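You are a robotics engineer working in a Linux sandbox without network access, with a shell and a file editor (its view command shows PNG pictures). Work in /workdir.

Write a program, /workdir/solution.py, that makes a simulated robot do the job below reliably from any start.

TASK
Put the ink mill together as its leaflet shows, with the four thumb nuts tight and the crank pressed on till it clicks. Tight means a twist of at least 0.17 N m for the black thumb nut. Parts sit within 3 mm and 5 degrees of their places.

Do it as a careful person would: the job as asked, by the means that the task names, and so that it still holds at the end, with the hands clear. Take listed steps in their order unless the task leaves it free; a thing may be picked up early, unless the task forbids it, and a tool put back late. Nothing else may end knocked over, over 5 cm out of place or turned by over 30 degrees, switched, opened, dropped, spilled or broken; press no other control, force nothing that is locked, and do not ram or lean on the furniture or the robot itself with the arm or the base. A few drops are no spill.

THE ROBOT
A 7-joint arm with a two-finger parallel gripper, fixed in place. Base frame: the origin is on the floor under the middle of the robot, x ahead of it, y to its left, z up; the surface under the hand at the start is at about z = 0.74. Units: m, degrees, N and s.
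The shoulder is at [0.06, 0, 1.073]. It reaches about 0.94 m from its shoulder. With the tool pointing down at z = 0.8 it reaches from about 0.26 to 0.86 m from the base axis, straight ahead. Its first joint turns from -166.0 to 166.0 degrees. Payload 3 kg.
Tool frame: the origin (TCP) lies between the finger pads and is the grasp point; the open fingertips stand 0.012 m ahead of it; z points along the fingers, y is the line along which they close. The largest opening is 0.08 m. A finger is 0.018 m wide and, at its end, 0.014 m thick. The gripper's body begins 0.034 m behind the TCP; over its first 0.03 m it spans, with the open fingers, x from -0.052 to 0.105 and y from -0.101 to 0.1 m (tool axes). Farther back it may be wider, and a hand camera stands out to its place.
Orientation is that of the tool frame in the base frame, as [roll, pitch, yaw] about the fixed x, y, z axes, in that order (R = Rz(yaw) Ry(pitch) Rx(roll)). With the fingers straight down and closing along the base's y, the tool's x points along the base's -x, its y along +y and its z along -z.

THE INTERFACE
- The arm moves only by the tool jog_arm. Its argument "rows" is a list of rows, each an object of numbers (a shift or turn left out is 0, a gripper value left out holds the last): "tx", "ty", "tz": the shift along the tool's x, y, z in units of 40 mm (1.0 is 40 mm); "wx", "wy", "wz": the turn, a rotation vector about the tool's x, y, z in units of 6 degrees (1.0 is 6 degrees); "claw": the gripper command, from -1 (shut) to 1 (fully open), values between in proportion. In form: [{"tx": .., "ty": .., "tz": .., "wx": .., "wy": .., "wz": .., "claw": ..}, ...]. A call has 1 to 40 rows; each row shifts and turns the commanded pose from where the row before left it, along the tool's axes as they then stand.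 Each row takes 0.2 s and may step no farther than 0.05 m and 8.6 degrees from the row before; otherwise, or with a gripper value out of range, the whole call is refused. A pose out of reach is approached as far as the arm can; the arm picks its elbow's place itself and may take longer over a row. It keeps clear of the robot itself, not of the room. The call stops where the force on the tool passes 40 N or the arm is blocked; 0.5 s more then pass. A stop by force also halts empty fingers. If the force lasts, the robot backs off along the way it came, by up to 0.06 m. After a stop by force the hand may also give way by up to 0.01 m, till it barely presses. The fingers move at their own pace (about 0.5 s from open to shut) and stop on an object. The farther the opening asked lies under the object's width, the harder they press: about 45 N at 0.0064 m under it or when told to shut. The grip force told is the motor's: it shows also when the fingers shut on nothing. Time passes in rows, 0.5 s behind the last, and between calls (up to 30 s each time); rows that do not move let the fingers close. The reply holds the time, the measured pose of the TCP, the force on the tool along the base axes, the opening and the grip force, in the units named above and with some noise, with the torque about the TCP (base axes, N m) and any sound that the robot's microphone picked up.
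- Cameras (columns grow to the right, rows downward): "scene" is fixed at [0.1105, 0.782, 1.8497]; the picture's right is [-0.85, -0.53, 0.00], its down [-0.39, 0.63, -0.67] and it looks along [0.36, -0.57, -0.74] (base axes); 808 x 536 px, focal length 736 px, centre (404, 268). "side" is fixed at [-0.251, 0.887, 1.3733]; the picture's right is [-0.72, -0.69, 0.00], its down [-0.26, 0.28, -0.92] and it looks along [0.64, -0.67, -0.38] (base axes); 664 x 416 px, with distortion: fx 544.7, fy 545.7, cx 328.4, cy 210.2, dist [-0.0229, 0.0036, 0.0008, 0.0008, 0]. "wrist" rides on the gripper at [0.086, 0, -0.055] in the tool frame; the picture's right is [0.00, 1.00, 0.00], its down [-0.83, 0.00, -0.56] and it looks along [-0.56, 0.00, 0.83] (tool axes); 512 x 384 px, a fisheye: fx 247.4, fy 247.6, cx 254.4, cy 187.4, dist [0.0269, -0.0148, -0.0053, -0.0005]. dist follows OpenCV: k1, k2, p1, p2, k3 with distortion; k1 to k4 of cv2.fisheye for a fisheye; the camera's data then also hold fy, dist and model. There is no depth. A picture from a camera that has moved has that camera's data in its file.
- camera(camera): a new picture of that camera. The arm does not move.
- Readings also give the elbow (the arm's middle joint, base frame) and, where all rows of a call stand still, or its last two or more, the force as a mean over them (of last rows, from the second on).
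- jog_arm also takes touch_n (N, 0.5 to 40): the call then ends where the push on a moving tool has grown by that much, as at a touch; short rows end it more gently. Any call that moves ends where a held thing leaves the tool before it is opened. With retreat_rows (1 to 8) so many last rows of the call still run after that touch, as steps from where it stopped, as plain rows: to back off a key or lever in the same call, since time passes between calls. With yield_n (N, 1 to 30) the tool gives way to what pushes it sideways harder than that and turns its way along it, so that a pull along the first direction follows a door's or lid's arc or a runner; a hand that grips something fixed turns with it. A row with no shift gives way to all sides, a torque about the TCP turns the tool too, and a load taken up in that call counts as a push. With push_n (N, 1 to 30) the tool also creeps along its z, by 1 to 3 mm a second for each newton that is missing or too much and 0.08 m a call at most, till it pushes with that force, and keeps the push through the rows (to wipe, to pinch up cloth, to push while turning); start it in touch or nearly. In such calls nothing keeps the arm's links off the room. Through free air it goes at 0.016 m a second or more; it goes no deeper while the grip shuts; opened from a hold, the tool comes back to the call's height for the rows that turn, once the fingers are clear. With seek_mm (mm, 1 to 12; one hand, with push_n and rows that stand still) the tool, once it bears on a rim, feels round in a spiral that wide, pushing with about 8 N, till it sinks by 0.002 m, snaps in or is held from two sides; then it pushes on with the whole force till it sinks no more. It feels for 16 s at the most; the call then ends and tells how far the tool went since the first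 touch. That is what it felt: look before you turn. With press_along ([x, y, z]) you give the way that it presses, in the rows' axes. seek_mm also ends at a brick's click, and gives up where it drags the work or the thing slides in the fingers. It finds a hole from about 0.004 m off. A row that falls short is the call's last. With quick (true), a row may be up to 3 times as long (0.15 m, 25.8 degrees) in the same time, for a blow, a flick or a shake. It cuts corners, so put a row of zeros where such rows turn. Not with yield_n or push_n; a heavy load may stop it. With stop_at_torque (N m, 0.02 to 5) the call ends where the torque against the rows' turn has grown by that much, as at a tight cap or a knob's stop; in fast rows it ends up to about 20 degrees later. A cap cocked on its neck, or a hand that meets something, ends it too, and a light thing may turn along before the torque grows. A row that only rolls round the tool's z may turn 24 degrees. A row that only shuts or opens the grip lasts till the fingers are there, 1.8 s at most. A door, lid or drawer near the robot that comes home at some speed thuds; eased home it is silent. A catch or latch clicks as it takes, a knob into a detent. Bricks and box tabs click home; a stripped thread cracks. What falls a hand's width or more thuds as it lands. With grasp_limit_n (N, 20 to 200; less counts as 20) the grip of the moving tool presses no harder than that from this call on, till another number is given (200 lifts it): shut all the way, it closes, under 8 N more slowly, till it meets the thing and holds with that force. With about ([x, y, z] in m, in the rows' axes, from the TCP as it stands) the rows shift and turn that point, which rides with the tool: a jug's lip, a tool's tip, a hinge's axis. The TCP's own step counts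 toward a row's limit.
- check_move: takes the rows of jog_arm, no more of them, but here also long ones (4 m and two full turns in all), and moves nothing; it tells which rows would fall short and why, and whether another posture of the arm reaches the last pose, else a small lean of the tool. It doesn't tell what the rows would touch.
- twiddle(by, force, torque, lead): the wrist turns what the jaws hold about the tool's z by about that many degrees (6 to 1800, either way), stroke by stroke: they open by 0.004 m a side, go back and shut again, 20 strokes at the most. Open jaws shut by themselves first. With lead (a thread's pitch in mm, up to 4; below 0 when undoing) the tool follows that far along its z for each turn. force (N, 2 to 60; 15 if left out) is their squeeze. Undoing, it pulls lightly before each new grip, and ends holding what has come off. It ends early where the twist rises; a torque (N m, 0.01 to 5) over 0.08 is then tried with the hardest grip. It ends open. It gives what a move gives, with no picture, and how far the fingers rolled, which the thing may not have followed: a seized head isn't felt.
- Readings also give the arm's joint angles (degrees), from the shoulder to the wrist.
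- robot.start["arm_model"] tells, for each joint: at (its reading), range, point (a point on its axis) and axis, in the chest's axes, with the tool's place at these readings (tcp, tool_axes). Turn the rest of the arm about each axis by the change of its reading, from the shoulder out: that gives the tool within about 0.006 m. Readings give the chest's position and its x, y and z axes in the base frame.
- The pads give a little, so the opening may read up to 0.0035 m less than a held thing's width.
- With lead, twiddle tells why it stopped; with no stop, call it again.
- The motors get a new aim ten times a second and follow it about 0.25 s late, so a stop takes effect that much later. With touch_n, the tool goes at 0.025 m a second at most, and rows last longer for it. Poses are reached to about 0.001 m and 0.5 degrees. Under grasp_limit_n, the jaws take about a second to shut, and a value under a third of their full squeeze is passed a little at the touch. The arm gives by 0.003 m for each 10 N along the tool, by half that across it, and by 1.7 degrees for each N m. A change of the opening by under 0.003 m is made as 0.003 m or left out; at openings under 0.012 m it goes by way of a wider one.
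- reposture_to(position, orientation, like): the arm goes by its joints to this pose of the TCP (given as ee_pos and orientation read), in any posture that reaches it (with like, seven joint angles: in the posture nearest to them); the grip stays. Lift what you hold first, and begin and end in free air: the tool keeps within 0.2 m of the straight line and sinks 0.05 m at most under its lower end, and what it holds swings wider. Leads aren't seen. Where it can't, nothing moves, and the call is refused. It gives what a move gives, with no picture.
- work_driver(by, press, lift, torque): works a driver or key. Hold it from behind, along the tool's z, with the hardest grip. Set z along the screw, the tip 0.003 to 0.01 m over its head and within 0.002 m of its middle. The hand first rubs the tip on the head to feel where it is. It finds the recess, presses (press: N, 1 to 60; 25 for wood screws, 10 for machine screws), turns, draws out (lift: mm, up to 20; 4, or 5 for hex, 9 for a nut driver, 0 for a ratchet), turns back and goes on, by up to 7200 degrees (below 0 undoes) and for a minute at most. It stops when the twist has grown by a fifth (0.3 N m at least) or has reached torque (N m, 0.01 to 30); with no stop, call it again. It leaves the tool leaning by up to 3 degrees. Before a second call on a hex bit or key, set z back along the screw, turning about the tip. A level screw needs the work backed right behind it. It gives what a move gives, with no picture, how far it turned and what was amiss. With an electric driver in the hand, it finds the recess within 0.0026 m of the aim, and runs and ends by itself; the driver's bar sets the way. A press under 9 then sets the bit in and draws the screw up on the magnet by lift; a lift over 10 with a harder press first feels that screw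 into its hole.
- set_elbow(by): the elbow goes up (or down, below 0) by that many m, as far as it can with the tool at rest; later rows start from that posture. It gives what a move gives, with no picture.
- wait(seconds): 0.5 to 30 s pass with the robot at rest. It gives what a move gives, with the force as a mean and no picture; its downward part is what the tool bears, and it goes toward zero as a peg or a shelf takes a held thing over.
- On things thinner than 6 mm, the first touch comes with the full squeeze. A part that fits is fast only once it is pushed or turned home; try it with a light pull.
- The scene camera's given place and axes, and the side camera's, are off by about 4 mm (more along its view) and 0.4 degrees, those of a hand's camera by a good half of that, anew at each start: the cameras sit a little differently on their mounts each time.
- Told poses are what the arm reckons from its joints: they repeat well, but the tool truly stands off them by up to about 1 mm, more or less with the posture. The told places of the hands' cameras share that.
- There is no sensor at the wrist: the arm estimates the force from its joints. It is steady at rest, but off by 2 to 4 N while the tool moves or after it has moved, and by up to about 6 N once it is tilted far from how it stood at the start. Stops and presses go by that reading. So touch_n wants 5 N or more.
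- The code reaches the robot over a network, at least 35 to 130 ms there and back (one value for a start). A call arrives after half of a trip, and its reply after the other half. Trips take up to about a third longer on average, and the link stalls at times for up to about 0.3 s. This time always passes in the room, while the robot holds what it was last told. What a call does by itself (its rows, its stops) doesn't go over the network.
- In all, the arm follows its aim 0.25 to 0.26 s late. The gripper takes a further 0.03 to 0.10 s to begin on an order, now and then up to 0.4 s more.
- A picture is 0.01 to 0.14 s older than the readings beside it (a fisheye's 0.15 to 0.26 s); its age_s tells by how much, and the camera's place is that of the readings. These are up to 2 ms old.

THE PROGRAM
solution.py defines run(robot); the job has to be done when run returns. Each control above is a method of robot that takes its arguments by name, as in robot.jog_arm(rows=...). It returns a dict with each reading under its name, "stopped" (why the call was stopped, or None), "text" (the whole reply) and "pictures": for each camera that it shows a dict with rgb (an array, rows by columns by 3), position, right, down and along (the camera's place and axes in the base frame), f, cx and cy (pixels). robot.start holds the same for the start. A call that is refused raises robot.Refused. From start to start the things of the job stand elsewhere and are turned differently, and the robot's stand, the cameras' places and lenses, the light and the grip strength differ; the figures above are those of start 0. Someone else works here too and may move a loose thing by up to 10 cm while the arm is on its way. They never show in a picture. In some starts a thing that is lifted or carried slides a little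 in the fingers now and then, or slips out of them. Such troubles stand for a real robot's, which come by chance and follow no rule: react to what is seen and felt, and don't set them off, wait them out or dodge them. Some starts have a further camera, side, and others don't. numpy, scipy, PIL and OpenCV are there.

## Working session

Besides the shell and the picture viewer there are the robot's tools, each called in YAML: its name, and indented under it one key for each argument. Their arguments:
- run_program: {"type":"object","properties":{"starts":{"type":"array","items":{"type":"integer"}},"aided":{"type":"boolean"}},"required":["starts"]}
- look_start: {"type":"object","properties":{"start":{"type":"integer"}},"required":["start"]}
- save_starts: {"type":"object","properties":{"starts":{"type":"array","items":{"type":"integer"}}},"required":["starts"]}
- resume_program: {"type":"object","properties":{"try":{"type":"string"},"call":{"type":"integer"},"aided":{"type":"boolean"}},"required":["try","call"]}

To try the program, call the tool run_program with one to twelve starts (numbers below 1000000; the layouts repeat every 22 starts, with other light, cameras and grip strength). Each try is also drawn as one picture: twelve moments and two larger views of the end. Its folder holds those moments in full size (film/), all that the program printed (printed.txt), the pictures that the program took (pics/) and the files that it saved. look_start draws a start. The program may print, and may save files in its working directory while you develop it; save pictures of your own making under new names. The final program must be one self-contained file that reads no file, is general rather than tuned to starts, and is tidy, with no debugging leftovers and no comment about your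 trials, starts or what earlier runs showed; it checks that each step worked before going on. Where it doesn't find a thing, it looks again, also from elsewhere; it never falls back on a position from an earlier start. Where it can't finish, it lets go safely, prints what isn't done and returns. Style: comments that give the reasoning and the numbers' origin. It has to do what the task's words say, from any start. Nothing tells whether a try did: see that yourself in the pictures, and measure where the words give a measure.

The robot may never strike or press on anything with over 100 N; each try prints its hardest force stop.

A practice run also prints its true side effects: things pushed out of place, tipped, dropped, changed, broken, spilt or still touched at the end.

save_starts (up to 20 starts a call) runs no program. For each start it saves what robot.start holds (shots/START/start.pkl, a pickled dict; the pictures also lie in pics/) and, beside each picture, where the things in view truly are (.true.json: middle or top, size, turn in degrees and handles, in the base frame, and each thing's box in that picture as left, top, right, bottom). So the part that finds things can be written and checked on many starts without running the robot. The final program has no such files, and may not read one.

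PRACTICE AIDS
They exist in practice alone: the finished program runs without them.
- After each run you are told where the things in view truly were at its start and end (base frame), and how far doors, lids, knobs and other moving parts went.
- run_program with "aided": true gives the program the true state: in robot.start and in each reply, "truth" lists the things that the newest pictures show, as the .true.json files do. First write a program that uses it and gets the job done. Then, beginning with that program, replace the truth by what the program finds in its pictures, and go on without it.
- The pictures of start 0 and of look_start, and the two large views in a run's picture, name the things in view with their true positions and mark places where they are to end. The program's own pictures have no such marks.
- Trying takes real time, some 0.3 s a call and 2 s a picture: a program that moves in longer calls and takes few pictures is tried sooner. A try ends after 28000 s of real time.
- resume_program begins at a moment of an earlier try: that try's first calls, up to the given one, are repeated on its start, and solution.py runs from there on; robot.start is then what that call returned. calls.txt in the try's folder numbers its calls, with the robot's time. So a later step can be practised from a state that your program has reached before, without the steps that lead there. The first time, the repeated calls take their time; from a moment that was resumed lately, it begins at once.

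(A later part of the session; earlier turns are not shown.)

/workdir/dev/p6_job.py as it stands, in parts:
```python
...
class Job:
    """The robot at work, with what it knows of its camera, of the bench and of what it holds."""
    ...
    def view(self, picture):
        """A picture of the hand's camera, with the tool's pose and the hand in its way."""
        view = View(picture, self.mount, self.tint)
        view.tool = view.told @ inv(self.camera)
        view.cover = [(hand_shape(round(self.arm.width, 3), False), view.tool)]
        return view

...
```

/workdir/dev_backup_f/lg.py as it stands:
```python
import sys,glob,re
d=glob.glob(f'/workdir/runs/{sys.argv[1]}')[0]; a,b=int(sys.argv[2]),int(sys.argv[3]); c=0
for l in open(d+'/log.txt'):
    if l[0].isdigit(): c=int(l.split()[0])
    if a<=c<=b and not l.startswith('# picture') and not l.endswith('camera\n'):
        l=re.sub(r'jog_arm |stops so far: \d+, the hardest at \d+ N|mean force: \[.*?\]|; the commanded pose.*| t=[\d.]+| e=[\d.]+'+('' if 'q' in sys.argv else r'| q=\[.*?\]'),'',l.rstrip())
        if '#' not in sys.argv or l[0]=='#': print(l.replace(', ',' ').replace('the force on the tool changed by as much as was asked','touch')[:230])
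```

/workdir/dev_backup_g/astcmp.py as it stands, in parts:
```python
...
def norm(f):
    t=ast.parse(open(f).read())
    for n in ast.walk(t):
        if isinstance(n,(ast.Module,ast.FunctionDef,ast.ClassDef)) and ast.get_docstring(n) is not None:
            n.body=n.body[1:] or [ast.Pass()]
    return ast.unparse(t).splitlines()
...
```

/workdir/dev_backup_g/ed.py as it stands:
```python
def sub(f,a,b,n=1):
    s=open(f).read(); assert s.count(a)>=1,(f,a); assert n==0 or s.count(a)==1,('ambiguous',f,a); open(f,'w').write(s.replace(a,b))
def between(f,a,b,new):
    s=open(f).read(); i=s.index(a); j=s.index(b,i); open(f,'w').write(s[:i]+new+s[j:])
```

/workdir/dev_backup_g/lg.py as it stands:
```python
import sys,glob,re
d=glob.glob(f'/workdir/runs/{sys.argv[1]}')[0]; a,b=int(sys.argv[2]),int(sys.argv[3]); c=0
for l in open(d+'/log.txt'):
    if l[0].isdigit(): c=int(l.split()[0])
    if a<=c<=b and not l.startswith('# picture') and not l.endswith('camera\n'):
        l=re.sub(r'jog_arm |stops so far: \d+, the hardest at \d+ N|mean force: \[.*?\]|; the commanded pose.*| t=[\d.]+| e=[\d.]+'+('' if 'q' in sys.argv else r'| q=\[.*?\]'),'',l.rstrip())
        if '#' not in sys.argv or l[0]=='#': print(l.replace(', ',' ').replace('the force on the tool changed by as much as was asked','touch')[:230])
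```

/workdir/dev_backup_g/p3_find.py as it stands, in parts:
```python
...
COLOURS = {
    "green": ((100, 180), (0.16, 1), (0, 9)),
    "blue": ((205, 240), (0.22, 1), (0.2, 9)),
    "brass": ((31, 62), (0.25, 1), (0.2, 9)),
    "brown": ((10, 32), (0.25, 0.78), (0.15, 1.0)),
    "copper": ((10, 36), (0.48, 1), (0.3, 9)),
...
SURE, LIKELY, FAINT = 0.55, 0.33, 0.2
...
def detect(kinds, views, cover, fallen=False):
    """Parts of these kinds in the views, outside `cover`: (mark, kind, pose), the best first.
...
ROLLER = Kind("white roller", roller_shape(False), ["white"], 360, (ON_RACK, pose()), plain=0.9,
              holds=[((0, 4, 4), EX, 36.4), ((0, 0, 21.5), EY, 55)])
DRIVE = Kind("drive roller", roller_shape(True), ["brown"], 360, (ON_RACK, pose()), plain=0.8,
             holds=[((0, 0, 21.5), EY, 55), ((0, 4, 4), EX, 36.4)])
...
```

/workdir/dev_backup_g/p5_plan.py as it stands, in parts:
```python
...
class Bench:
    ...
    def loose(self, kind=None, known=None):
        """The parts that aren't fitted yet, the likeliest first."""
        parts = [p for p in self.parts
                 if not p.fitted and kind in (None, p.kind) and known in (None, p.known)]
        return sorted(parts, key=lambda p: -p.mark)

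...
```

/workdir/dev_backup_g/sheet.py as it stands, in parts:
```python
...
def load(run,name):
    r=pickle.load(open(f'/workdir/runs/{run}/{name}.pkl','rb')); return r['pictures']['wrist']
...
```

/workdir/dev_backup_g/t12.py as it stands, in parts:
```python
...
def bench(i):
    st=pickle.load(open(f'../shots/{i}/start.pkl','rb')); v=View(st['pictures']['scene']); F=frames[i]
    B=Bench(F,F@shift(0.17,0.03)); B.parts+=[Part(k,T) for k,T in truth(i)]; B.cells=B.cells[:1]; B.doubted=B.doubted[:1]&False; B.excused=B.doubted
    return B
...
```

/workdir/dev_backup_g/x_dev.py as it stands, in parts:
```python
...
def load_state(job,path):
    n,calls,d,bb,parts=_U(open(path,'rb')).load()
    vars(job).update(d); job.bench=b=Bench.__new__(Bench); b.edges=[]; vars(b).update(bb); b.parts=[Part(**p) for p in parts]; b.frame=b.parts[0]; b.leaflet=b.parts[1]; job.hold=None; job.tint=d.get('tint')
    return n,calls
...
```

```bash
cd /workdir/dev && grep -n '"white"' p?_*.py | grep -v old; cat > rl3.py <<'E'
from off import *
import off, multiprocessing as mp
off.note=lambda *a:None
def one(d):
    r=d.split('/')[-1]; out=[]
    j=Job.__new__(Job); n,calls=load_state(j,d+'/state0.pkl')
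    allc=sorted(int(os.path.basename(f)[1:-4]) for f in glob.glob(d+'/c*.pkl'))
    truth=[p for p in j.bench.loose() if p.kind in(ROLLER,DRIVE) and p.mark>0.3]
    for lim in (1.16,1.4):
        COLOURS['white']=((-60,300),(0,0.18),(lim,9))
        vs=[]
        for c in [c for c in allc if c<=calls]:
            j.arm=type('A',(),dict(width=0.08)); p=pickle.load(open(f'{d}/c{c:03d}.pkl','rb'))
            if p['rgb'].shape[1]==512: vs.append(j.view(p))
        vs=vs[1:]
        cover=[(p.kind.shape,p.T) for p in j.bench.parts if p.kind not in (ROLLER,DRIVE) and p.mark>SURE]
        f=detect([ROLLER,DRIVE],vs,cover)
        row=[]
        for p in truth:
            m=[(k.name[0],round(float(mk),2)) for mk,k,T in f if np.linalg.norm(T[:3,3]-p.T[:3,3])<0.006]
            row.append((p.kind.name[0],*(m[0] if m else ('-',0))))
        extra=[(k.name[0],round(float(mk),2)) for mk,k,T in f if mk>LIKELY and all(np.linalg.norm(T[:3,3]-p.T[:3,3])>=0.006 for p in truth)]
        out.append((row,extra))
    return r,out
if __name__=='__main__':
    ds=[d for d in sorted(glob.glob('/workdir/runs/03*_start*')) if os.path.exists(d+'/state0.pkl') and d.split('/')[-1][:3] in('030','032','036','038')]
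    with mp.Pool(2) as P: R=P.map(one,ds)
    for i in (0,1):
        print(np.percentile([x[2] for r,o in R for x in o[i][0] if x[0]=='w'],[0,1,5,25,50,100]),np.percentile([x[2] for r,o in R for x in o[i][0] if x[0]=='d'],[0,1,5,25,50,100]))
    for r,o in R:
        if any(x[0]!=x[1] for i in (0,1) for x in o[i][0]) or o[0][1] or o[1][1] or any(b[2]<a[2]-0.04 for a,b in zip(o[0][0],o[1][0])): print(r,o)
E
time python rl3.py
```

```text
p2_shapes.py:72:    s = Shape(1.5, "dull" if drive else "white")
p2_shapes.py:143:    s = Shape(8.0, "white")
p3_find.py:20:    "white": ((-60, 300), (0, 0.18), (1.16, 9)),
p3_find.py:196:        colours[((colours == "shiny") | (colours == "white")) & ~up] = "steel"
p3_find.py:531:ROLLER = Kind("white roller", roller_shape(False), ["white"], 360, (ON_RACK, pose()), plain=0.9,
[0.56 0.59 0.66 0.74 0.79 0.97] [0.52 0.53 0.55 0.63 0.68 0.88]
[0.57 0.59 0.66 0.75 0.79 0.96] [0.52 0.53 0.55 0.63 0.68 0.88]
030_start79 [([('w', 'w', 0.76), ('w', 'w', 0.75), ('d', 'd', 0.64)], [('d', 0.34)]), ([('w', 'w', 0.77), ('w', 'w', 0.75), ('d', 'd', 0.64)], [('d', 0.34)])]
030_start82 [([('w', 'w', 0.83), ('d', 'd', 0.81), ('w', 'w', 0.74)], [('d', 0.38)]), ([('w', 'w', 0.84), ('d', 'd', 0.81), ('w', 'w', 0.75)], [('d', 0.38)])]
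030_start83 [([('w', 'w', 0.71), ('w', 'w', 0.66), ('d', 'd', 0.58)], [('d', 0.33)]), ([('w', 'w', 0.72), ('w', 'w', 0.66), ('d', 'd', 0.58)], [('d', 0.33)])]
030_start84 [([('w', 'w', 0.71), ('w', 'w', 0.59), ('d', 'd', 0.55)], [('d', 0.47)]), ([('w', 'w', 0.69), ('w', 'w', 0.57), ('d', 'd', 0.55)], [('d', 0.47)])]
030_start86 [([('w', 'w', 0.82), ('w', 'w', 0.77), ('d', 'd', 0.65)], [('d', 0.46)]), ([('w', 'w', 0.82), ('w', 'w', 0.77), ('d', 'd', 0.65)], [('d', 0.46)])]
030_start87 [([('w', 'w', 0.81), ('w', 'w', 0.71), ('d', 'd', 0.69)], [('d', 0.47)]), ([('w', 'w', 0.79), ('w', 'w', 0.72), ('d', 'd', 0.69)], [('d', 0.47)])]
032_start106 [([('w', 'w', 0.74), ('w', 'w', 0.7), ('d', 'd', 0.66)], [('d', 0.38)]), ([('w', 'w', 0.72), ('w', 'w', 0.69), ('d', 'd', 0.66)], [('d', 0.38)])]
032_start89 [([('w', 'w', 0.87), ('w', 'w', 0.79), ('d', 'd', 0.68)], [('d', 0.35)]), ([('w', 'w', 0.87), ('w', 'w', 0.79), ('d', 'd', 0.68)], [('d', 0.35)])]
032_start92 [([('w', 'w', 0.87), ('d', 'd', 0.74), ('w', 'w', 0.71)], [('d', 0.43), ('d', 0.39)]), ([('w', 'w', 0.88), ('d', 'd', 0.74), ('w', 'w', 0.7)], [('d', 0.43), ('d', 0.39)])]
032_start93 [([('w', 'w', 0.96), ('d', 'd', 0.84), ('w', 'w', 0.81)], [('d', 0.4)]), ([('w', 'w', 0.94), ('d', 'd', 0.84), ('w', 'w', 0.81)], [('d', 0.4)])]
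032_start95 [([('w', 'w', 0.87), ('w', 'w', 0.78), ('d', 'd', 0.75)], [('d', 0.38), ('d', 0.36)]), ([('w', 'w', 0.86), ('w', 'w', 0.8), ('d', 'd', 0.75)], [('d', 0.38), ('d', 0.36)])]
036_start102 [([('w', 'w', 0.89), ('w', 'w', 0.83), ('d', 'd', 0.73)], [('d', 0.37)]), ([('w', 'w', 0.89), ('w', 'w', 0.83), ('d', 'd', 0.73)], [('d', 0.37)])]
036_start103 [([('w', 'w', 0.86), ('w', 'w', 0.76), ('d', 'd', 0.75)], [('d', 0.45)]), ([('w', 'w', 0.86), ('w', 'w', 0.76), ('d', 'd', 0.75)], [('d', 0.45)])]
036_start105 [([('w', 'w', 0.78), ('w', 'w', 0.77), ('d', 'd', 0.69)], [('d', 0.37)]), ([('w', 'w', 0.78), ('w', 'w', 0.77), ('d', 'd', 0.69)], [('d', 0.37)])]
036_start108 [([('w', 'w', 0.94), ('w', 'w', 0.84), ('d', 'd', 0.77)], [('d', 0.33)]), ([('w', 'w', 0.94), ('w', 'w', 0.84), ('d', 'd', 0.77)], [('d', 0.33)])]
036_start109 [([('d', 'd', 0.74), ('w', 'w', 0.74), ('w', 'w', 0.71)], [('d', 0.33)]), ([('d', 'd', 0.74), ('w', 'w', 0.72), ('w', 'w', 0.71)], [('d', 0.33)])]
036_start110 [([('w', 'w', 0.83), ('w', 'w', 0.81), ('d', 'd', 0.6)], [('d', 0.34)]), ([('w', 'w', 0.83), ('w', 'w', 0.8), ('d', 'd', 0.6)], [('d', 0.34)])]
036_start111 [([('w', 'w', 0.77), ('w', 'w', 0.71), ('d', 'd', 0.7)], [('d', 0.35), ('d', 0.34)]), ([('w', 'w', 0.77), ('w', 'w', 0.72), ('d', 'd', 0.7)], [('d', 0.35), ('d', 0.34)])]
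036_start113 [([('w', 'w', 0.85), ('w', 'w', 0.84), ('d', 'd', 0.74)], [('d', 0.36)]), ([('w', 'w', 0.84), ('w', 'w', 0.84), ('d', 'd', 0.74)], [('d', 0.36)])]
038_start115 [([('w', 'w', 0.85), ('w', 'w', 0.82), ('d', 'd', 0.77)], [('d', 0.36), ('d', 0.35)]), ([('w', 'w', 0.84), ('w', 'w', 0.82), ('d', 'd', 0.77)], [('d', 0.36), ('d', 0.35)])]
038_start116 [([('w', 'w', 0.86), ('w', 'w', 0.81), ('d', 'd', 0.77)], [('d', 0.39)]), ([('w', 'w', 0.85), ('w', 'w', 0.86), ('d', 'd', 0.77)], [('d', 0.39)])]
038_start117 [([('w', 'w', 0.86), ('w', 'w', 0.74), ('d', 'd', 0.7)], [('d', 0.47)]), ([('w', 'w', 0.86), ('w', 'w', 0.78), ('d', 'd', 0.7)], [('d', 0.47)])]
038_start118 [([('w', 'w', 0.91), ('w', 'w', 0.8), ('d', 'd', 0.72)], [('d', 0.5)]), ([('w', 'w', 0.91), ('w', 'w', 0.8), ('d', 'd', 0.72)], [('d', 0.5)])]
038_start119 [([('w', 'w', 0.97), ('w', 'w', 0.79), ('w', 'w', 0.56)], []), ([('w', 'w', 0.96), ('w', 'w', 0.78), ('w', 'd', 0.84)], [])]
038_start121 [([('w', 'w', 0.82), ('d', 'd', 0.77), ('w', 'w', 0.76)], [('d', 0.4)]), ([('w', 'w', 0.81), ('d', 'd', 0.77), ('w', 'w', 0.77)], [('d', 0.4)])]
038_start123 [([('w', 'w', 0.73), ('w', 'w', 0.68), ('d', 'd', 0.52)], []), ([('w', 'w', 0.73), ('w', 'w', 0.62), ('d', 'd', 0.52)], [])]
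038_start125 [([('w', 'w', 0.92), ('d', 'd', 0.83), ('w', 'w', 0.82)], [('d', 0.44)]), ([('w', 'w', 0.91), ('d', 'd', 0.83), ('w', 'w', 0.82)], [('d', 0.44)])]
real	3m17.760s
user	6m26.777s
sys	0m2.681s
```

```bash
cd /workdir/dev && python rep.py 038 | head -120; grep -n "force\b.*stop\|stopped" /workdir/runs/038_start118/log.txt | cut -c1-260 | head -20
```

```text
== 038_start114 step 18 calls 706 t 1132.5  cal0.773 12:0.29 13:0.24 14:0.28 15:0.24 
   0/32 or slid 0.0351 0.927 [0.9 -0.1 4.3 | 0.1 -0.4 -0.3] SLID
   0/34 in hand 0.0528 0.573 [0.2 0.0 -0.1 | 0.0 0.0 -0.1]
   5/102 take 2.88 True 0.0148 0.039 [0.723 0.773 0.761 -10.6 -5.7 28.4] skew 19.1 [-0.415 -1.11e-13 20.9]
   6/124 take 6.54 False 0.0258 0.04 [0.726 -10.7 0.755 -4.46 8.95 26.5] skew 3e-16 [-2.67 -8.42e-10 15.1]
   6/138 studied bearing block 0.818 0.117 [0.00203 0.000137 1]
   11/218 gone drive roller 0.559 (0.393) [-0.0724 0.656 0.0231]
   15/554 or slid 0.828 0.98 [-0.1 -0.1 0.0 | 0.1 1.5 0.0] SLID
   18/688 take 3.37 True 0.0178 0.031 [0.491 -24.6 0.755 -8.23 5.68 55.4] skew 15 [16.5 0 11.9]
   18/701: heard: snap
== 038_start115 step 18 calls 819 t 1274.1  cal0.734 12:-0.04 12:0.25 13:0.01 13:0.23 14:0.21 15:0.22 
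   4/98 MISS it isn't where it was
   4/100 found bearing block 0.906 [-0.0142 0.328 -0.000166] 0
   4/104 studied bearing block 0.846 0 [2.72e-11 3.58e-11 1]
   4/104 TROUBLE it isn't where it was
   5/130 take 3.51 True 0.0148 0.035 [0.64 1.1 0.756 -7.34 6.79 47.2] skew 15 [-2.84 0 16.1]
   6/154 take 5.23 True 0.0148 0.043 [0.541 -21.7 0.762 13.4 -7.93 109] skew 34 [1.78 0 22.7]
   18/814: heard: snap / stopped in row 5: it sank and bears again, or is held from two sides
== 038_start116 step 18 calls 761 t 1284.6  cal0.807 12:0.23 13:0.23 14:0.23 15:0.27 
   15/549 take 5.8 False 0.0234 0.037 [0.665 31.7 0.757 17 -10.5 58.3] skew 2.86e-15 [5.76 1.03e-09 15.8]
   15/557 or slid 0.734 0.855 [3.1 0.0 -1.9 | -0.1 0.7 -0.0] SLID
   15/565 studied thumb nut 0.951 0.0588 [0.00102 -5.48e-05 1]
   18/720: heard: snap
   18/724 seated 0.446 -2.02 (0.526 1) [-0.7 2.0 -0.2 | 1.7 89.4 -2.1]
   18/728 seated 0.417 -1.09 (0.537 1) [-0.8 1.1 -0.2 | 1.2 62.1 -1.0]
   18/734 pulled True
   18/735: heard: pop
   18/735 TROUBLE it doesn't go in
   18/737 in hand 0.0169 0.334 [-2.1 -0.1 0.8 | -0.0 -0.1 0.0]
   18/744 studied crank 0.8 0 [1 2.11e-11 1.93e-10]
   18/756: heard: snap
== 038_start117 step 18 calls 744 t 1254.5  cal0.693 12:0.26 13:0.20 14:0.25 15:0.25 
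   0/30 or slid 0.561 0.87 [-5.3 0.6 3.0 | -0.2 -1.7 0.6] SLID
   0/34 or slid 0.613 0.805 [-0.1 -0.5 -1.0 | 0.2 1.2 -0.7] SLID
   6/132 take 5.54 True 0.0148 0.035 [0.853 26.1 0.757 1.53 -19.9 184] skew 15 [-5.94 -6.94e-14 16.3]
   11/223 seated 0.853 2.65 (0.821 0.888) [-0.8 -0.5 2.7 | -0.1 0.4 0.1] PROUD
   15/556 in hand 0.0232 0.532 [0.7 0.6 -0.6 | -0.0 -0.1 0.0]
   17/690 take 5.73 False 0.0158 0.03 [0.812 5.29 0.811 2.51 -9.68 14.5] skew 2.02e-15 [-48.7 -1.2e-08 81.1]
   18/739 seated 0.555 0.318 (0.908 1) [0.1 -0.3 0.1 | 1.1 90.1 -1.3]
== 038_start118 step 18 calls 1231 t 1830.2  cal0.695 12:0.22 13:-0.05 13:0.11 13:0.16 13:0.31 14:0.11 14:0.07 14:0.21 15:0.13 15:0.05 15:0.20 
   1/39 MISS it isn't where it was
   1/41 found bearing block 0.782 [0.0722 0.421 -0.000217] 0
   1/45 studied bearing block 0.815 0 [3.03e-11 -3.48e-12 1]
   1/45 TROUBLE it isn't where it was
   6/136 take 2.88 True 0.0148 0.038 [0.764 -15.4 0.761 11.7 2.51 12.1] skew 19.1 [-0.415 8.67e-16 20.8]
   17/1016 take 5.7 True 0.0158 0.042 [0.874 -42.5 0.815 -14.4 -27.3 20.4] skew 24 [25.7 0 70.5]
   17/1021 or slid 0.0504 0.509 [8.2 -0.1 2.7 | 0.1 0.9 -0.3] SLID
   17/1021 in hand 0.0154 0.509 [8.2 -0.1 2.7 | 0.1 0.9 -0.3]
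   17/1022: stopped in row 22: the force on the tool passed its limit at 53 N (the readings are from after the stop)
   17/1029 TROUBLE the arm was stopped on its way
   17/1030: stopped in row 14: the force on the tool passed its limit at 40 N (the readings are from after the stop)
   17/1037 TROUBLE the arm was stopped on its way
   17/1038: stopped in row 14: the force on the tool passed its limit at 40 N (the readings are from after the stop)
   17/1045 TROUBLE the arm was stopped on its way
   ... 24
== 038_start119 step 9 calls 358 t 687.9  cal0.723 Stopped (drive roller: none is to be seen). Not fitted: drive roller, cap bar, cap bar, thumb nut, thumb nut, thumb nut, thumb nut, hopper, guard, crank
   6/136 take 3.93 True 0.0148 0.034 [0.756 14.9 0.766 -11.4 -21.1 61.7] skew 24 [9.59e-11 0 26.8]
   6/141 or slid 0.357 0.752 [-3.1 -0.6 0.4 | -2.1 0.1 1.4] SLID
   9/225 TROUBLE none is to be seen
   9/269 TROUBLE none is to be seen
   9/313 TROUBLE none is to be seen
   9/357 TROUBLE none is to be seen
== 038_start120 step 18 calls 782 t 1264.1  cal0.792 12:0.26 13:0.27 14:0.26 15:0.23 
   5/120 take 3.2 True 0.0148 0.04 [0.584 38 0.761 9.45 -7.4 142] skew 19.1 [-0.415 0 21.1]
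   6/144 take 7.46 False 0.0148 0.032 [0.87 73.5 0.76 -21.8 -34.3 138] skew 8 [-9.64 0 18.3]
   6/159 studied bearing block 0.837 0.332 [0.00476 -0.00331 1]
   7/182 or slid 0.653 0.784 [-3.0 -0.0 0.9 | 0.0 0.9 0.2] SLID
   10/234: stopped in row 5: the held thing left the tool
   10/235 MISS it slipped out of the fingers
   10/237 found cap bar 0.911 [-0.0544 0.217 -1.47e-05] 0
   10/241 studied cap bar 0.92 0 [3.99e-10 -1.58e-10 1]
   10/241 TROUBLE it slipped out of the fingers
   10/253: stopped in row 1: the force on the tool passed its limit at 40 N (the readings are from after the stop)
   15/598 take 1.39 True 0.0234 0.039 [0.797 68.9 0.759 2.89 -7.46 -68.9] skew 8 [-2.62e-09 1.11e-13 18.7]
   17/733 take 5.24 True 0.0158 0.037 [0.874 28.1 0.815 -1.06 -25.4 34.7] skew 16 [25.7 0 70.5]
   17/738 or slid 0.235 0.567 [-0.2 -0.1 -0.0 | 4.2 0.5 -0.1] SLID
   17/738 in hand 0.0154 0.567 [-0.2 -0.1 -0.0 | 4.2 0.5 -0.1]
   ... 16
== 038_start121 step 18 calls 754 t 1221.2  cal0.787 12:0.20 13:0.19 14:0.22 15:0.21 
   6/150 take 4.93 True 0.0148 0.043 [0.776 -17 0.761 -10.6 -5.66 28.1] skew 32.1 [-0.844 1.11e-13 21.3]
   10/212 gone crank 0.333 (0.565) [0.0935 0.468 0.00581]
   17/702 take 6.5 False 0.0158 0.03 [0.845 -42.2 0.813 21.7 -20.7 46.4] skew 1.27e-15 [-17.2 -1.78e-08 94.1]
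   18/749: heard: snap / stopped in row 5: it sank and bears again, or is held from two sides
== 038_start122 step 18 calls 822 t 1373.5  cal0.671 12:0.17 13:0.25 14:0.23 15:0.21 
   0/32 take 6.18 False 0.0025 0.017 [0.839 -23.2 0.76 -2.66 -19.8 -7.64] skew 8.19e-16 [6.96 38.3 19.1]
   0/46 studied dish 0.544 0.333 [-0.0045 0.00369 1]
   5/139 take 2.57 True 0.0148 0.035 [0.775 -6.42 0.755 0 -0 115] skew 15 [3.61e-09 1.11e-13 15]
   6/163 take 6.06 False 0.0258 0.04 [0.579 -2.05 0.755 9.77 2.15 -77.6] skew 6.38e-16 [-2.67 8e-10 15.1]
   6/178 studied bearing block 0.815 0 [3.57e-11 8.77e-11 1]
   7/204 or slid 0.673 0.813 [-2.4 -0.0 0.3 | 0.1 0.5 0.1] SLID
   10/257 or slid 0.781 0.929 [-0.1 -0.0 -0.0 | 0.0 0.7 -0.1] SLID
   14/650 seated 0.776 4.12 (0.978 1) [-0.1 0.0 4.1 | 0.1 1.3 -0.0] PROUD
   18/817: heard: snap / stopped in row 5: it sank and bears again, or is held from two sides
== 038_start123 step 18 calls 757 t 1239.5  cal0.634 12:0.29 13:0.29 14:0.25 15:0.20 
   8/157 found drive roller 0.74 [0.0592 -0.208 0.0241] 0
   11/211 in hand 0.0134 0.524 [0.5 -0.1 -0.3 | 0.0 -0.1 0.1]
   11/222 seated 0.78 3.29 (0.789 1) [0.6 0.4 3.3 | -0.7 -1.5 0.2] PROUD
   15/553 take 8.45 False 0.0234 0.038 [0.742 -5.6 0.761 -7.79 -7.43 155] skew 4 [-2.52 -5.55e-14 21.3]
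   15/568 studied thumb nut 0.908 0 [2.57e-11 6.97e-11 1]
   17/703 take 5.73 False 0.0158 0.03 [0.819 -33.3 0.811 0.0599 -10 0.343] skew 3.36e-15 [-48.7 5.9e-08 81.1]
   18/751: heard: snap / stopped in row 5: it sank and bears again, or is held from two sides
== 038_start124 step 18 calls 939 t 1457.3  cal0.753 12:0.20 13:0.18 14:0.15 14:0.20 15:0.17 15:0.13 15:0.23 
   0/30 or slid 0.49 0.949 [-3.0 0.1 0.5 | 0.3 0.2 0.4] SLID
   6/145 take 4.07 True 0.0148 0.036 [0.859 62.2 0.764 2.68 -25.3 149] skew 16 [-5.13 0 24.4]
   6/150 or slid 0.752 0.908 [-0.0 0.1 -0.4 | 0.8 -2.5 0.6] SLID
   6/160 studied bearing block 0.893 1.11 [0.00335 0.0191 1]
   6/162 take 0.631 True 0.0148 0.029 [0.561 78.5 0.755 0 -0 135] skew 1.1 [0.0502 -1.11e-13 15]
   15/636 take 7.47 False 0.0234 0.037 [0.649 52.5 0.757 -27.7 11.5 67.5] skew 1.2e-15 [-8.7 -1.35e-10 15.1]
   15/650 studied thumb nut 0.898 0.13 [0.000223 -0.00225 1]
   16/851 take 3.42 True 0.044 0.057 [0.859 67.3 0.773 -3.77 -23.7 81] skew 24 [-1.36e-08 0 33]
   16/855 TROUBLE the fingers don't get hold of it
   16/869 studied hopper 0.882 0 [5.76e-10 7.09e-10 1]
   16/871 take 4.14 True 0.044 0.06 [0.859 67.3 0.773 -0.613 -21.5 19.3] skew 8 [11.3 0 31]
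   16/876 or slid 0.337 0.943 [-2.2 -0.0 0.1 | 0.5 3.8 5.4] SLID
   16/885 studied hopper 0.882 0 [-2.27e-11 1.62e-10 1]
   18/934: heard: snap / stopped in row 5: it sank and bears again, or is held from two sides
== 038_start125 step 18 calls 721 t 1172.2  cal0.859 12:0.33 13:0.29 14:0.42 15:0.29 
   6/120 take 3.41 True 0.0148 0.032 [0.801 34.9 0.759 -11.6 -5.43 -26.6] skew 8 [2.6 1.67e-13 19.3]
   7/143 or slid 0.562 0.854 [0.7 0.3 1.4 | -0.1 -0.0 -0.3] SLID
   17/668 take 8.24 False 0.0158 0.037 [0.869 11.8 0.81 18.8 -27.9 59.4] skew 16 [-18.7 0 91.6]
158:75 jog_arm ((rows 9) (touch_n 6)) t=160.9 p=[0.6662, -0.2745, 0.8012] F=[-1.0, 1.1, 0.9] M=[0.1, -0.09, -0.11] w=0.0146 g=38.0 e=0.02 q=[-32, 42, 8, 99, -8, 40, -20] stopped in row 9: the force on the tool changed by as much as was asked; the commanded pos
186:89 jog_arm ((rows 9) (touch_n 6)) t=186.1 p=[0.6299, -0.275, 0.8024] F=[-0.9, 3.2, 0.1] M=[-0.07, -0.09, 0.06] w=0.0146 g=37.8 e=0.03 q=[-30, 41, 6, 99, -10, 50, -18] stopped in row 9: the force on the tool changed by as much as was asked; the commanded po
230:116 jog_arm ((rows 9) (touch_n 6)) t=232.1 p=[0.7032, -0.1669, 0.7999] F=[-1.6, 2.2, 0.9] M=[0.05, -0.2, 0.05] w=0.0146 g=38.0 e=0.05 q=[-1, 43, -15, 99, 17, 40, -26] stopped in row 9: the force on the tool changed by as much as was asked; the commanded po
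259:130 jog_arm ((rows 9) (touch_n 6)) t=253.8 p=[0.6684, -0.1667, 0.8227] F=[-1.6, 0.3, 1.4] M=[0.23, 0.05, -0.06] w=0.0146 g=38.6 e=0.05 q=[-2, 33, -13, 116, 22, 23, -32] stopped in row 4: the force on the tool changed by as much as was asked; the commanded 
261:131 jog_arm ((rows 5) (push_n 8) (press_along (0.177 0.00739 0.984)) (seek_mm 3)) t=260.6 p=[0.6665, -0.1663, 0.8021] F=[0.6, 0.9, 0.6] M=[0.27, -0.01, -0.16] w=0.0146 g=38.3 e=0.05 q=[-3, 35, -11, 116, 23, 20, -33] mean force: [-2.68, 1.15, 4.9] / the too
295:149 jog_arm ((rows 9) (touch_n 6)) t=290.9 p=[0.6303, -0.1661, 0.8059] F=[-1.8, 1.5, 0.6] M=[0.0, -0.21, -0.02] w=0.0146 g=38.5 e=0.04 q=[0, 33, -16, 116, 14, 34, -26] stopped in row 9: the force on the tool changed by as much as was asked; the commanded p
328:166 jog_arm ((rows 7) (touch_n 6)) t=318.1 p=[0.7037, -0.2165, 0.8056] F=[0.6, 1.6, -0.8] M=[0.01, 0.19, 0.06] w=0.035 g=38.2 e=0.00 q=[-18, 43, 0, 96, 0, 41, -109] stopped in row 7: the force on the tool changed by as much as was asked; the commanded pose
482:243 jog_arm ((rows 5) (touch_n 6)) t=444.5 p=[0.601, -0.2747, 0.8418] F=[-2.0, 1.6, 1.6] M=[0.21, -0.26, 0.04] w=0.0227 g=37.4 e=0.02 q=[-22, 29, -5, 115, 5, 37, -30] stopped in row 4: the force on the tool changed by as much as was asked; the commanded po
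606:350 jog_arm ((rows 5) (touch_n 6)) t=596.3 p=[0.7319, -0.1664, 0.8413] F=[-2.7, 1.6, -4.7] M=[0.09, -0.1, 0.02] w=0.0227 g=38.3 e=0.00 q=[-14, 41, 1, 92, 0, 46, -14] stopped in row 3: the force on the tool changed by as much as was asked; the commanded pos
877:598 jog_arm ((rows 5) (touch_n 6)) t=866.0 p=[0.7337, -0.2744, 0.842] F=[-1.7, 0.6, -3.9] M=[-0.02, -0.1, -0.02] w=0.0227 g=37.9 e=0.01 q=[-21, 47, -2, 82, 2, 51, -23] stopped in row 4: the force on the tool changed by as much as was asked; the commanded p
1099:799 jog_arm ((rows 5) (touch_n 6)) t=1094.7 p=[0.6014, -0.1669, 0.8447] F=[-1.3, 1.6, 0.8] M=[0.04, -0.14, -0.07] w=0.0227 g=38.5 e=0.01 q=[-15, 24, -2, 124, 2, 33, -19] stopped in row 2: the force on the tool changed by as much as was asked; the commande
1101:800 jog_arm ((rows 5) (push_n 8) (press_along (9.37e-05 -0.00646 1)) (seek_mm 3)) t=1102.5 p=[0.6, -0.1664, 0.8414] F=[-1.9, 1.2, -0.9] M=[0.07, -0.27, -0.04] w=0.0227 g=37.9 e=0.01 q=[-15, 24, -2, 124, 2, 32, -19] mean force: [-1.41, 1.76, 7.95] / the to
1320:999 jog_arm ((rows 5) (touch_n 6)) t=1328.7 p=[0.6844, -0.2201, 0.8545] F=[-1.3, 1.5, 0.6] M=[0.03, -0.03, 0.0] w=0.0437 g=38.1 e=0.00 q=[-18, 35, -2, 101, 1, 43, -20] stopped in row 5: the force on the tool changed by as much as was asked; the commanded 
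1360:1022 jog_arm ((rows 22)) t=1383.8 p=[0.6784, -0.1429, 0.9094] F=[0.5, 0.7, 1.2] M=[0.4, 0.13, 0.11] w=0.0154 g=38.3 e=0.03 q=[-13, 21, 1, 124, 17, 14, -28] stops so far: 1, the hardest at 53 N / stopped in row 22: the force on the tool passed its limit at
1364:1026 jog_arm ((rows 14) (touch_n 12)) t=1401.7 p=[0.6734, -0.1407, 0.9094] F=[0.8, 0.9, 0.1] M=[0.31, -0.09, -0.02] w=0.0154 g=38.1 e=0.02 q=[-39, 23, 25, 125, -11, 15, -8] stops so far: 1, the hardest at 53 N / stopped in row 13: the force on the tool ch
1368:# TROUBLE the arm was stopped on its way
1369:1030 jog_arm ((rows 14)) t=1409.9 p=[0.677, -0.1411, 0.9061] F=[-2.2, 1.8, 3.7] M=[0.13, 0.01, -0.15] w=0.0154 g=37.7 e=0.04 q=[-43, 24, 28, 124, -20, 14, -1] stops so far: 2, the hardest at 53 N / stopped in row 14: the force on the tool passed its limit
1373:1034 jog_arm ((rows 14) (touch_n 12)) t=1427.7 p=[0.6738, -0.1425, 0.9064] F=[0.6, 0.3, 1.1] M=[0.25, -0.06, 0.13] w=0.0154 g=37.6 e=0.02 q=[-39, 23, 24, 124, -11, 14, -7] stops so far: 2, the hardest at 53 N / stopped in row 13: the force on the tool cha
1377:# TROUBLE the arm was stopped on its way
1378:1038 jog_arm ((rows 14)) t=1435.9 p=[0.6742, -0.1429, 0.9061] F=[1.4, 1.7, 0.8] M=[0.12, 0.11, 0.13] w=0.0154 g=38.1 e=0.03 q=[-44, 24, 29, 124, -18, 15, -3] stops so far: 3, the hardest at 53 N / stopped in row 14: the force on the tool passed its limit 
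```

```bash
cd /workdir/dev && python - <<'E'
from ed import *
sub('p3_find.py','"white": ((-60, 300), (0, 0.18), (1.16, 9)),','"white": ((-60, 300), (0, 0.18), (1.4, 9)),  # white that faces up')
E
python lg.py 038_start118 1003 1100 | cut -c1-250; ls /workdir/runs/038_start118/s10[0-9]*
```

```text
1003 ((rows 20)) p=[0.6535 -0.5053 0.8645] F=[-1.2 1.2 1.3] M=[0.16 -0.13 -0.1] w=0.0795 g=0.0
1005 ((rows 12)) p=[0.6512 -0.5382 0.8647] F=[-1.8 1.3 1.0] M=[-0.11 -0.26 -0.19] w=0.0795 g=0.1
# identify ((0.791 0) (0.484 0) (0.79 0))
# studied guard 0.791 0 [-2.25e-10 -7.22e-10 1]
# survey 5.23 0
1007 ((rows 16)) p=[0.6269 -0.5201 0.9498] F=[-2.1 2.2 -0.4] M=[0.09 -0.31 -0.02] w=0.0795 g=0.1
1009 ((rows 14)) p=[0.6271 -0.5207 0.9506] F=[-1.5 1.0 -0.1] M=[0.04 -0.17 0.12] w=0.0795 g=0.0
1011 ((rows 15)) p=[0.6274 -0.5203 0.9501] F=[-1.1 1.4 1.4] M=[0.03 -0.06 0.03] w=0.0795 g=0.1
1013 ((rows 14)) p=[0.6276 -0.5205 0.9497] F=[-1.4 0.5 0.0] M=[0.13 -0.07 0.08] w=0.0795 g=0.1
1015 ((rows 29)) p=[0.7033 -0.5903 0.8698] F=[1.5 1.8 0.3] M=[0.32 0.25 0.06] w=0.037 g=0.1
# close look guard 0.887 [0.5 -0.2 -0.0 | -0.0 0.0 0.2]
# take 5.7 True 0.0158 0.042 [0.874 -42.5 0.815 -14.4 -27.3 20.4] skew 24 [25.7 0 70.5]
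1017 ((rows 3)) p=[0.7047 -0.5907 0.86] F=[1.0 1.1 0.3] M=[0.45 0.21 0.1] w=0.042 g=0.1
1018 ((rows 10) (touch_n 6)) p=[0.7039 -0.5908 0.8137] F=[2.5 1.2 1.2] M=[0.55 0.29 -0.04] w=0.042 g=0.0
1019 ((rows 1)) p=[0.7038 -0.5907 0.8132] F=[2.6 1.3 0.8] M=[0.41 0.29 -0.05] w=0.0154 g=37.8 
# gripped 0.0154 [0.7 0.5 1.1 | -0.1 -0.0 -0.1]
1020 ((rows 5)) p=[0.7034 -0.5911 0.8539] F=[0.5 0.4 -0.3] M=[0.23 0.08 -0.09] w=0.0154 g=38.1
# or slid 0.0504 0.509 [8.2 -0.1 2.7 | 0.1 0.9 -0.3] SLID
# in hand 0.0154 0.509 [8.2 -0.1 2.7 | 0.1 0.9 -0.3]
1022 ((rows 22)) p=[0.6784 -0.1429 0.9094] F=[0.5 0.7 1.2] M=[0.4 0.13 0.11] w=0.0154 g=38.3  / stopped in row 22: the force on the tool passed its limit at 53 N (the readings are from after the stop)
1023 ((rows 4)) p=[0.6781 -0.1418 0.9493] F=[1.0 -0.2 -1.5] M=[0.39 -0.03 -0.15] w=0.0154 g=37.7 
1024 ((rows 8)) p=[0.5955 -0.1241 1.1197] F=[0.6 1.1 -0.9] M=[0.24 -0.02 0.03] w=0.0154 g=38.3 
1025 reposture_to ((position (0.596 -0.124 1.12)) (like (-13 0 0 105 0 70 -45)) (orientation (180 0 167))) p=[0.5957 -0.1242 1.1199] F=[-0.6 2.0 -1.1] M=[-0.05 -0.07 -0.1] w=0.0154 g=38.4 
1026 ((rows 14) (touch_n 12)) p=[0.6734 -0.1407 0.9094] F=[0.8 0.9 0.1] M=[0.31 -0.09 -0.02] w=0.0154 g=38.1  / stopped in row 13: touch
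1027 ((rows 4)) p=[0.6738 -0.1413 0.9488] F=[-0.3 0.9 -2.7] M=[0.26 -0.08 0.08] w=0.0154 g=38.5 
1028 ((rows 8)) p=[0.5963 -0.1231 1.1209] F=[0.8 1.1 -1.0] M=[0.18 0.24 -0.07] w=0.0154 g=38.9 
1029 reposture_to ((position (0.596 -0.123 1.12)) (like (-12.9 0 0 105 0 70 -45)) (orientation (-180 0 167))) p=[0.5963 -0.1235 1.1195] F=[-0.9 2.9 -0.8] M=[0.14 -0.07 0.08] w=0.0154 g=38.9 
# TROUBLE the arm was stopped on its way
1030 ((rows 14)) p=[0.677 -0.1411 0.9061] F=[-2.2 1.8 3.7] M=[0.13 0.01 -0.15] w=0.0154 g=37.7  / stopped in row 14: the force on the tool passed its limit at 40 N (the readings are from after the stop)
1031 ((rows 4)) p=[0.6758 -0.1418 0.945] F=[-0.4 1.1 -2.4] M=[0.27 -0.1 -0.07] w=0.0154 g=38.2 
1032 ((rows 8)) p=[0.5956 -0.122 1.1202] F=[0.0 1.4 -1.5] M=[0.06 0.11 -0.1] w=0.0154 g=37.9 
1033 reposture_to ((position (0.596 -0.123 1.12)) (like (-12.9 0 0 105 0 70 -45)) (orientation (180 0 167))) p=[0.5962 -0.123 1.1192] F=[-1.4 1.1 -0.9] M=[0.07 -0.04 0.01] w=0.0154 g=37.7 
1034 ((rows 14) (touch_n 12)) p=[0.6738 -0.1425 0.9064] F=[0.6 0.3 1.1] M=[0.25 -0.06 0.13] w=0.0154 g=37.6  / stopped in row 13: touch
1035 ((rows 4)) p=[0.6732 -0.1424 0.9466] F=[0.4 0.3 -0.6] M=[0.23 -0.12 0.11] w=0.0154 g=37.8 
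1036 ((rows 8)) p=[0.5969 -0.1254 1.1198] F=[0.6 0.6 -0.1] M=[0.38 -0.09 0.03] w=0.0154 g=38.0 
1037 reposture_to ((position (0.596 -0.124 1.12)) (like (-13.1 0 0 105 0 70 -45)) (orientation (180 0 167))) p=[0.5957 -0.1243 1.1199] F=[-1.4 2.0 0.2] M=[-0.06 -0.18 -0.05] w=0.0154 g=37.8 
# TROUBLE the arm was stopped on its way
1038 ((rows 14)) p=[0.6742 -0.1429 0.9061] F=[1.4 1.7 0.8] M=[0.12 0.11 0.13] w=0.0154 g=38.1  / stopped in row 14: the force on the tool passed its limit at 40 N (the readings are from after the stop)
1039 ((rows 4)) p=[0.6741 -0.1423 0.946] F=[0.2 1.1 -2.2] M=[0.31 0.06 -0.08] w=0.0154 g=38.1 
1040 ((rows 8)) p=[0.5956 -0.125 1.1199] F=[-0.2 0.8 -1.0] M=[0.22 0.1 -0.11] w=0.0154 g=38.3 
1041 reposture_to ((position (0.596 -0.125 1.12)) (like (-13.1 0 0 105 0 70 -45)) (orientation (180 0 167))) p=[0.5958 -0.1249 1.1198] F=[-0.4 1.8 -0.5] M=[-0.07 0.0 0.02] w=0.0151 g=37.6 
1042 ((rows 14) (touch_n 12)) p=[0.6737 -0.1425 0.9061] F=[-0.7 1.3 0.8] M=[0.37 -0.16 0.08] w=0.0151 g=38.3  / stopped in row 13: touch
1043 ((rows 4)) p=[0.6736 -0.1431 0.9451] F=[-0.9 1.4 -0.7] M=[0.19 0.04 0.15] w=0.0151 g=38.0 
1044 ((rows 8)) p=[0.5949 -0.1238 1.1205] F=[-0.6 1.7 -1.6] M=[0.27 -0.28 0.05] w=0.0154 g=37.7 
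1045 reposture_to ((position (0.596 -0.124 1.12)) (like (-13.1 0 0 105 0 70 -45)) (orientation (180 0 167))) p=[0.5959 -0.1247 1.1195] F=[-1.5 2.2 0.0] M=[0.03 -0.07 -0.06] w=0.0151 g=37.8 
# TROUBLE the arm was stopped on its way
1046 ((rows 14)) p=[0.6771 -0.1387 0.9046] F=[-2.7 1.9 4.8] M=[0.17 0.12 -0.03] w=0.0154 g=38.0  / stopped in row 14: the force on the tool passed its limit at 43 N (the readings are from after the stop)
1047 ((rows 4)) p=[0.6766 -0.1391 0.9433] F=[-0.4 -0.3 -1.7] M=[0.56 -0.04 -0.19] w=0.0151 g=37.5 
1048 ((rows 8)) p=[0.5963 -0.1203 1.1197] F=[1.0 1.3 -1.1] M=[0.09 0.09 -0.16] w=0.0151 g=37.6 
1049 reposture_to ((position (0.597 -0.121 1.12)) (like (-12.7 0 0 105 0 70 -45)) (orientation (-180 0 167))) p=[0.5967 -0.1205 1.1199] F=[-1.3 1.2 -1.2] M=[0.11 -0.12 -0.18] w=0.0151 g=37.4 
1050 ((rows 14) (touch_n 12)) p=[0.6745 -0.1422 0.9056] F=[1.4 0.9 0.3] M=[0.05 0.04 0.16] w=0.0151 g=37.9  / stopped in row 13: touch
1051 ((rows 3)) p=[0.6741 -0.1417 0.9451] F=[2.0 0.4 -1.3] M=[0.29 0.08 0.08] w=0.0151 g=38.0 
1052 ((rows 8)) p=[0.5952 -0.125 1.1202] F=[0.3 1.9 -1.4] M=[-0.08 0.06 0.06] w=0.0151 g=37.7 
1053 reposture_to ((position (0.596 -0.124 1.12)) (like (-13 0 0 105 0 70 -45)) (orientation (180 0 167))) p=[0.5957 -0.1242 1.1199] F=[-1.6 1.2 -1.7] M=[0.17 -0.26 -0.12] w=0.0151 g=38.3 
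# TROUBLE the arm was stopped on its way
1054 ((rows 14)) p=[0.6796 -0.14 0.8974] F=[1.1 -0.3 5.9] M=[0.02 0.23 0.08] w=0.0129 g=37.6  / stopped in row 14: the force on the tool passed its limit at 43 N (the readings are from after the stop)
1055 ((rows 3)) p=[0.6797 -0.1399 0.9361] F=[-0.2 1.4 -1.3] M=[0.18 -0.22 0.01] w=0.0126 g=37.8 
1056 ((rows 8)) p=[0.5958 -0.122 1.1206] F=[1.1 0.1 -0.6] M=[0.33 -0.01 -0.02] w=0.0126 g=37.7 
1057 reposture_to ((position (0.596 -0.121 1.12)) (like (-12.7 0 0 105 0 70 -45)) (orientation (180 0 167))) p=[0.5965 -0.1213 1.1198] F=[-0.8 1.8 -0.2] M=[0.03 0.0 -0.22] w=0.0123 g=38.1 
1058 ((rows 14) (touch_n 12)) p=[0.6738 -0.1413 0.902] F=[1.0 1.6 2.9] M=[-0.04 0.11 -0.01] w=0.0123 g=38.1  / stopped in row 13: touch
1059 ((rows 4)) p=[0.6728 -0.1423 0.9411] F=[-0.3 1.3 -1.7] M=[0.31 -0.11 -0.05] w=0.012 g=38.3 
1060 ((rows 8)) p=[0.5964 -0.1235 1.1206] F=[0.5 -0.2 -1.6] M=[0.38 -0.05 -0.04] w=0.012 g=37.5 
1061 reposture_to ((position (0.596 -0.123 1.12)) (like (-13 0 0 105 0 70 -45)) (orientation (180 0 167))) p=[0.5957 -0.1232 1.1201] F=[-0.8 2.0 -2.8] M=[0.65 0.1 -0.02] w=0.0104 g=35.0 
# TROUBLE the arm was stopped on its way
1062 ((rows 14)) p=[0.674 -0.1384 0.8696] F=[0.7 6.7 4.4] M=[0.52 0.21 0.07] w=0.0039 g=38.4 
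# MISS it slipped out of the fingers
1063 ((rows 9)) p=[0.6733 -0.1424 0.9488] F=[-0.3 0.6 -0.7] M=[0.08 0.22 -0.08] w=0.0798 g=0.0 
1065 ((rows 5)) p=[0.6465 -0.2199 0.9506] F=[0.6 0.6 -0.8] M=[0.25 0.21 -0.11] w=0.0798 g=0.1 
1067 ((rows 10)) p=[0.6474 0.0502 0.9494] F=[-1.2 0.8 0.1] M=[0.24 0.06 -0.06] w=0.0798 g=0.2 
1069 ((rows 10)) p=[0.3968 0.05 0.9505] F=[-1.2 1.1 -1.2] M=[0.32 -0.05 0.04] w=0.0798 g=0.1 
1071 set_elbow ((by 0.3)) p=[0.3971 0.0502 0.9504] F=[-0.7 1.1 -1.0] M=[0.34 -0.07 0.13] w=0.0798 g=0.0 out of reach approached as far as the arm can: row 1 / 
# elbow 0.0628
1072 ((rows 12)) p=[0.3978 -0.2201 0.9509] F=[0.3 1.9 -1.5] M=[-0.09 0.01 -0.01] w=0.0798 g=0.1 
1074 ((rows 11)) p=[0.3961 -0.49 0.9498] F=[0.7 0.8 -0.5] M=[0.33 0.21 0.01] w=0.0798 g=0.1 
1076 ((rows 9)) p=[0.6469 -0.4902 0.9503] F=[-1.5 1.9 0.1] M=[0.16 -0.23 0.08] w=0.0798 g=0.1 
1078 ((rows 13)) p=[0.6652 -0.2207 0.9503] F=[-0.4 1.0 -1.3] M=[0.19 -0.13 -0.04] w=0.0798 g=0.1 
1080 ((rows 14)) p=[0.6678 -0.2198 0.9503] F=[0.0 1.1 0.1] M=[0.01 -0.05 -0.07] w=0.0798 g=0.1 
1082 ((rows 14)) p=[0.6662 -0.2202 0.9499] F=[-0.9 1.0 0.0] M=[0.21 0.03 -0.05] w=0.0798 g=0.0 
1084 ((rows 13)) p=[0.6659 -0.2203 0.9495] F=[-2.0 1.0 0.1] M=[0.2 -0.13 0.12] w=0.0798 g=0.1 
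1086 ((rows 2)) p=[0.6464 -0.2205 0.9508] F=[-1.0 1.4 -0.2] M=[-0.02 0.1 0.02] w=0.0798 g=0.0 
1088 ((rows 11)) p=[0.6481 0.0506 0.9499] F=[-0.1 0.4 0.7] M=[0.07 -0.09 -0.01] w=0.0798 g=0.1 
1090 set_elbow ((by 0.3)) p=[0.6482 0.0502 0.95] F=[-0.9 1.2 0.3] M=[0.04 -0.15 -0.11] w=0.0798 g=0.1 out of reach approached as far as the arm can: row 1 / 
# elbow 0.0684
1091 ((rows 9)) p=[0.3968 0.0507 0.9498] F=[-1.0 1.8 -0.2] M=[0.01 -0.07 -0.13] w=0.0798 g=0.1 
1093 set_elbow ((by 0.3)) p=[0.3968 0.0505 0.9499] F=[-1.4 1.6 -0.1] M=[-0.07 -0.16 -0.2] w=0.0798 g=0.0 out of reach approached as far as the arm can: row 1 / 
# elbow 0.036
1094 ((rows 11)) p=[0.3979 -0.2203 0.95] F=[-0.7 0.5 -0.4] M=[0.35 0.12 -0.1] w=0.0798 g=0.0 
1096 ((rows 10)) p=[0.3953 -0.4894 0.9499] F=[0.1 0.7 -1.0] M=[0.2 -0.02 -0.06] w=0.0798 g=0.1 
1098 ((rows 9)) p=[0.6469 -0.4903 0.9502] F=[-1.1 2.1 -0.5] M=[0.05 -0.07 0.05] w=0.0798 g=0.0 
1100 ((rows 13)) p=[0.6448 -0.2199 0.9495] F=[-0.1 1.0 -0.9] M=[0.21 -0.02 -0.14] w=0.0798 g=0.2 
/workdir/runs/038_start118/s1002in.jpg
/workdir/runs/038_start118/s1006study0.jpg
/workdir/runs/038_start118/s1006study1.jpg
/workdir/runs/038_start118/s1016near.jpg
/workdir/runs/038_start118/s1021held.jpg
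/workdir/runs/038_start118/s103near.jpg
/workdir/runs/038_start118/s108held.jpg
```

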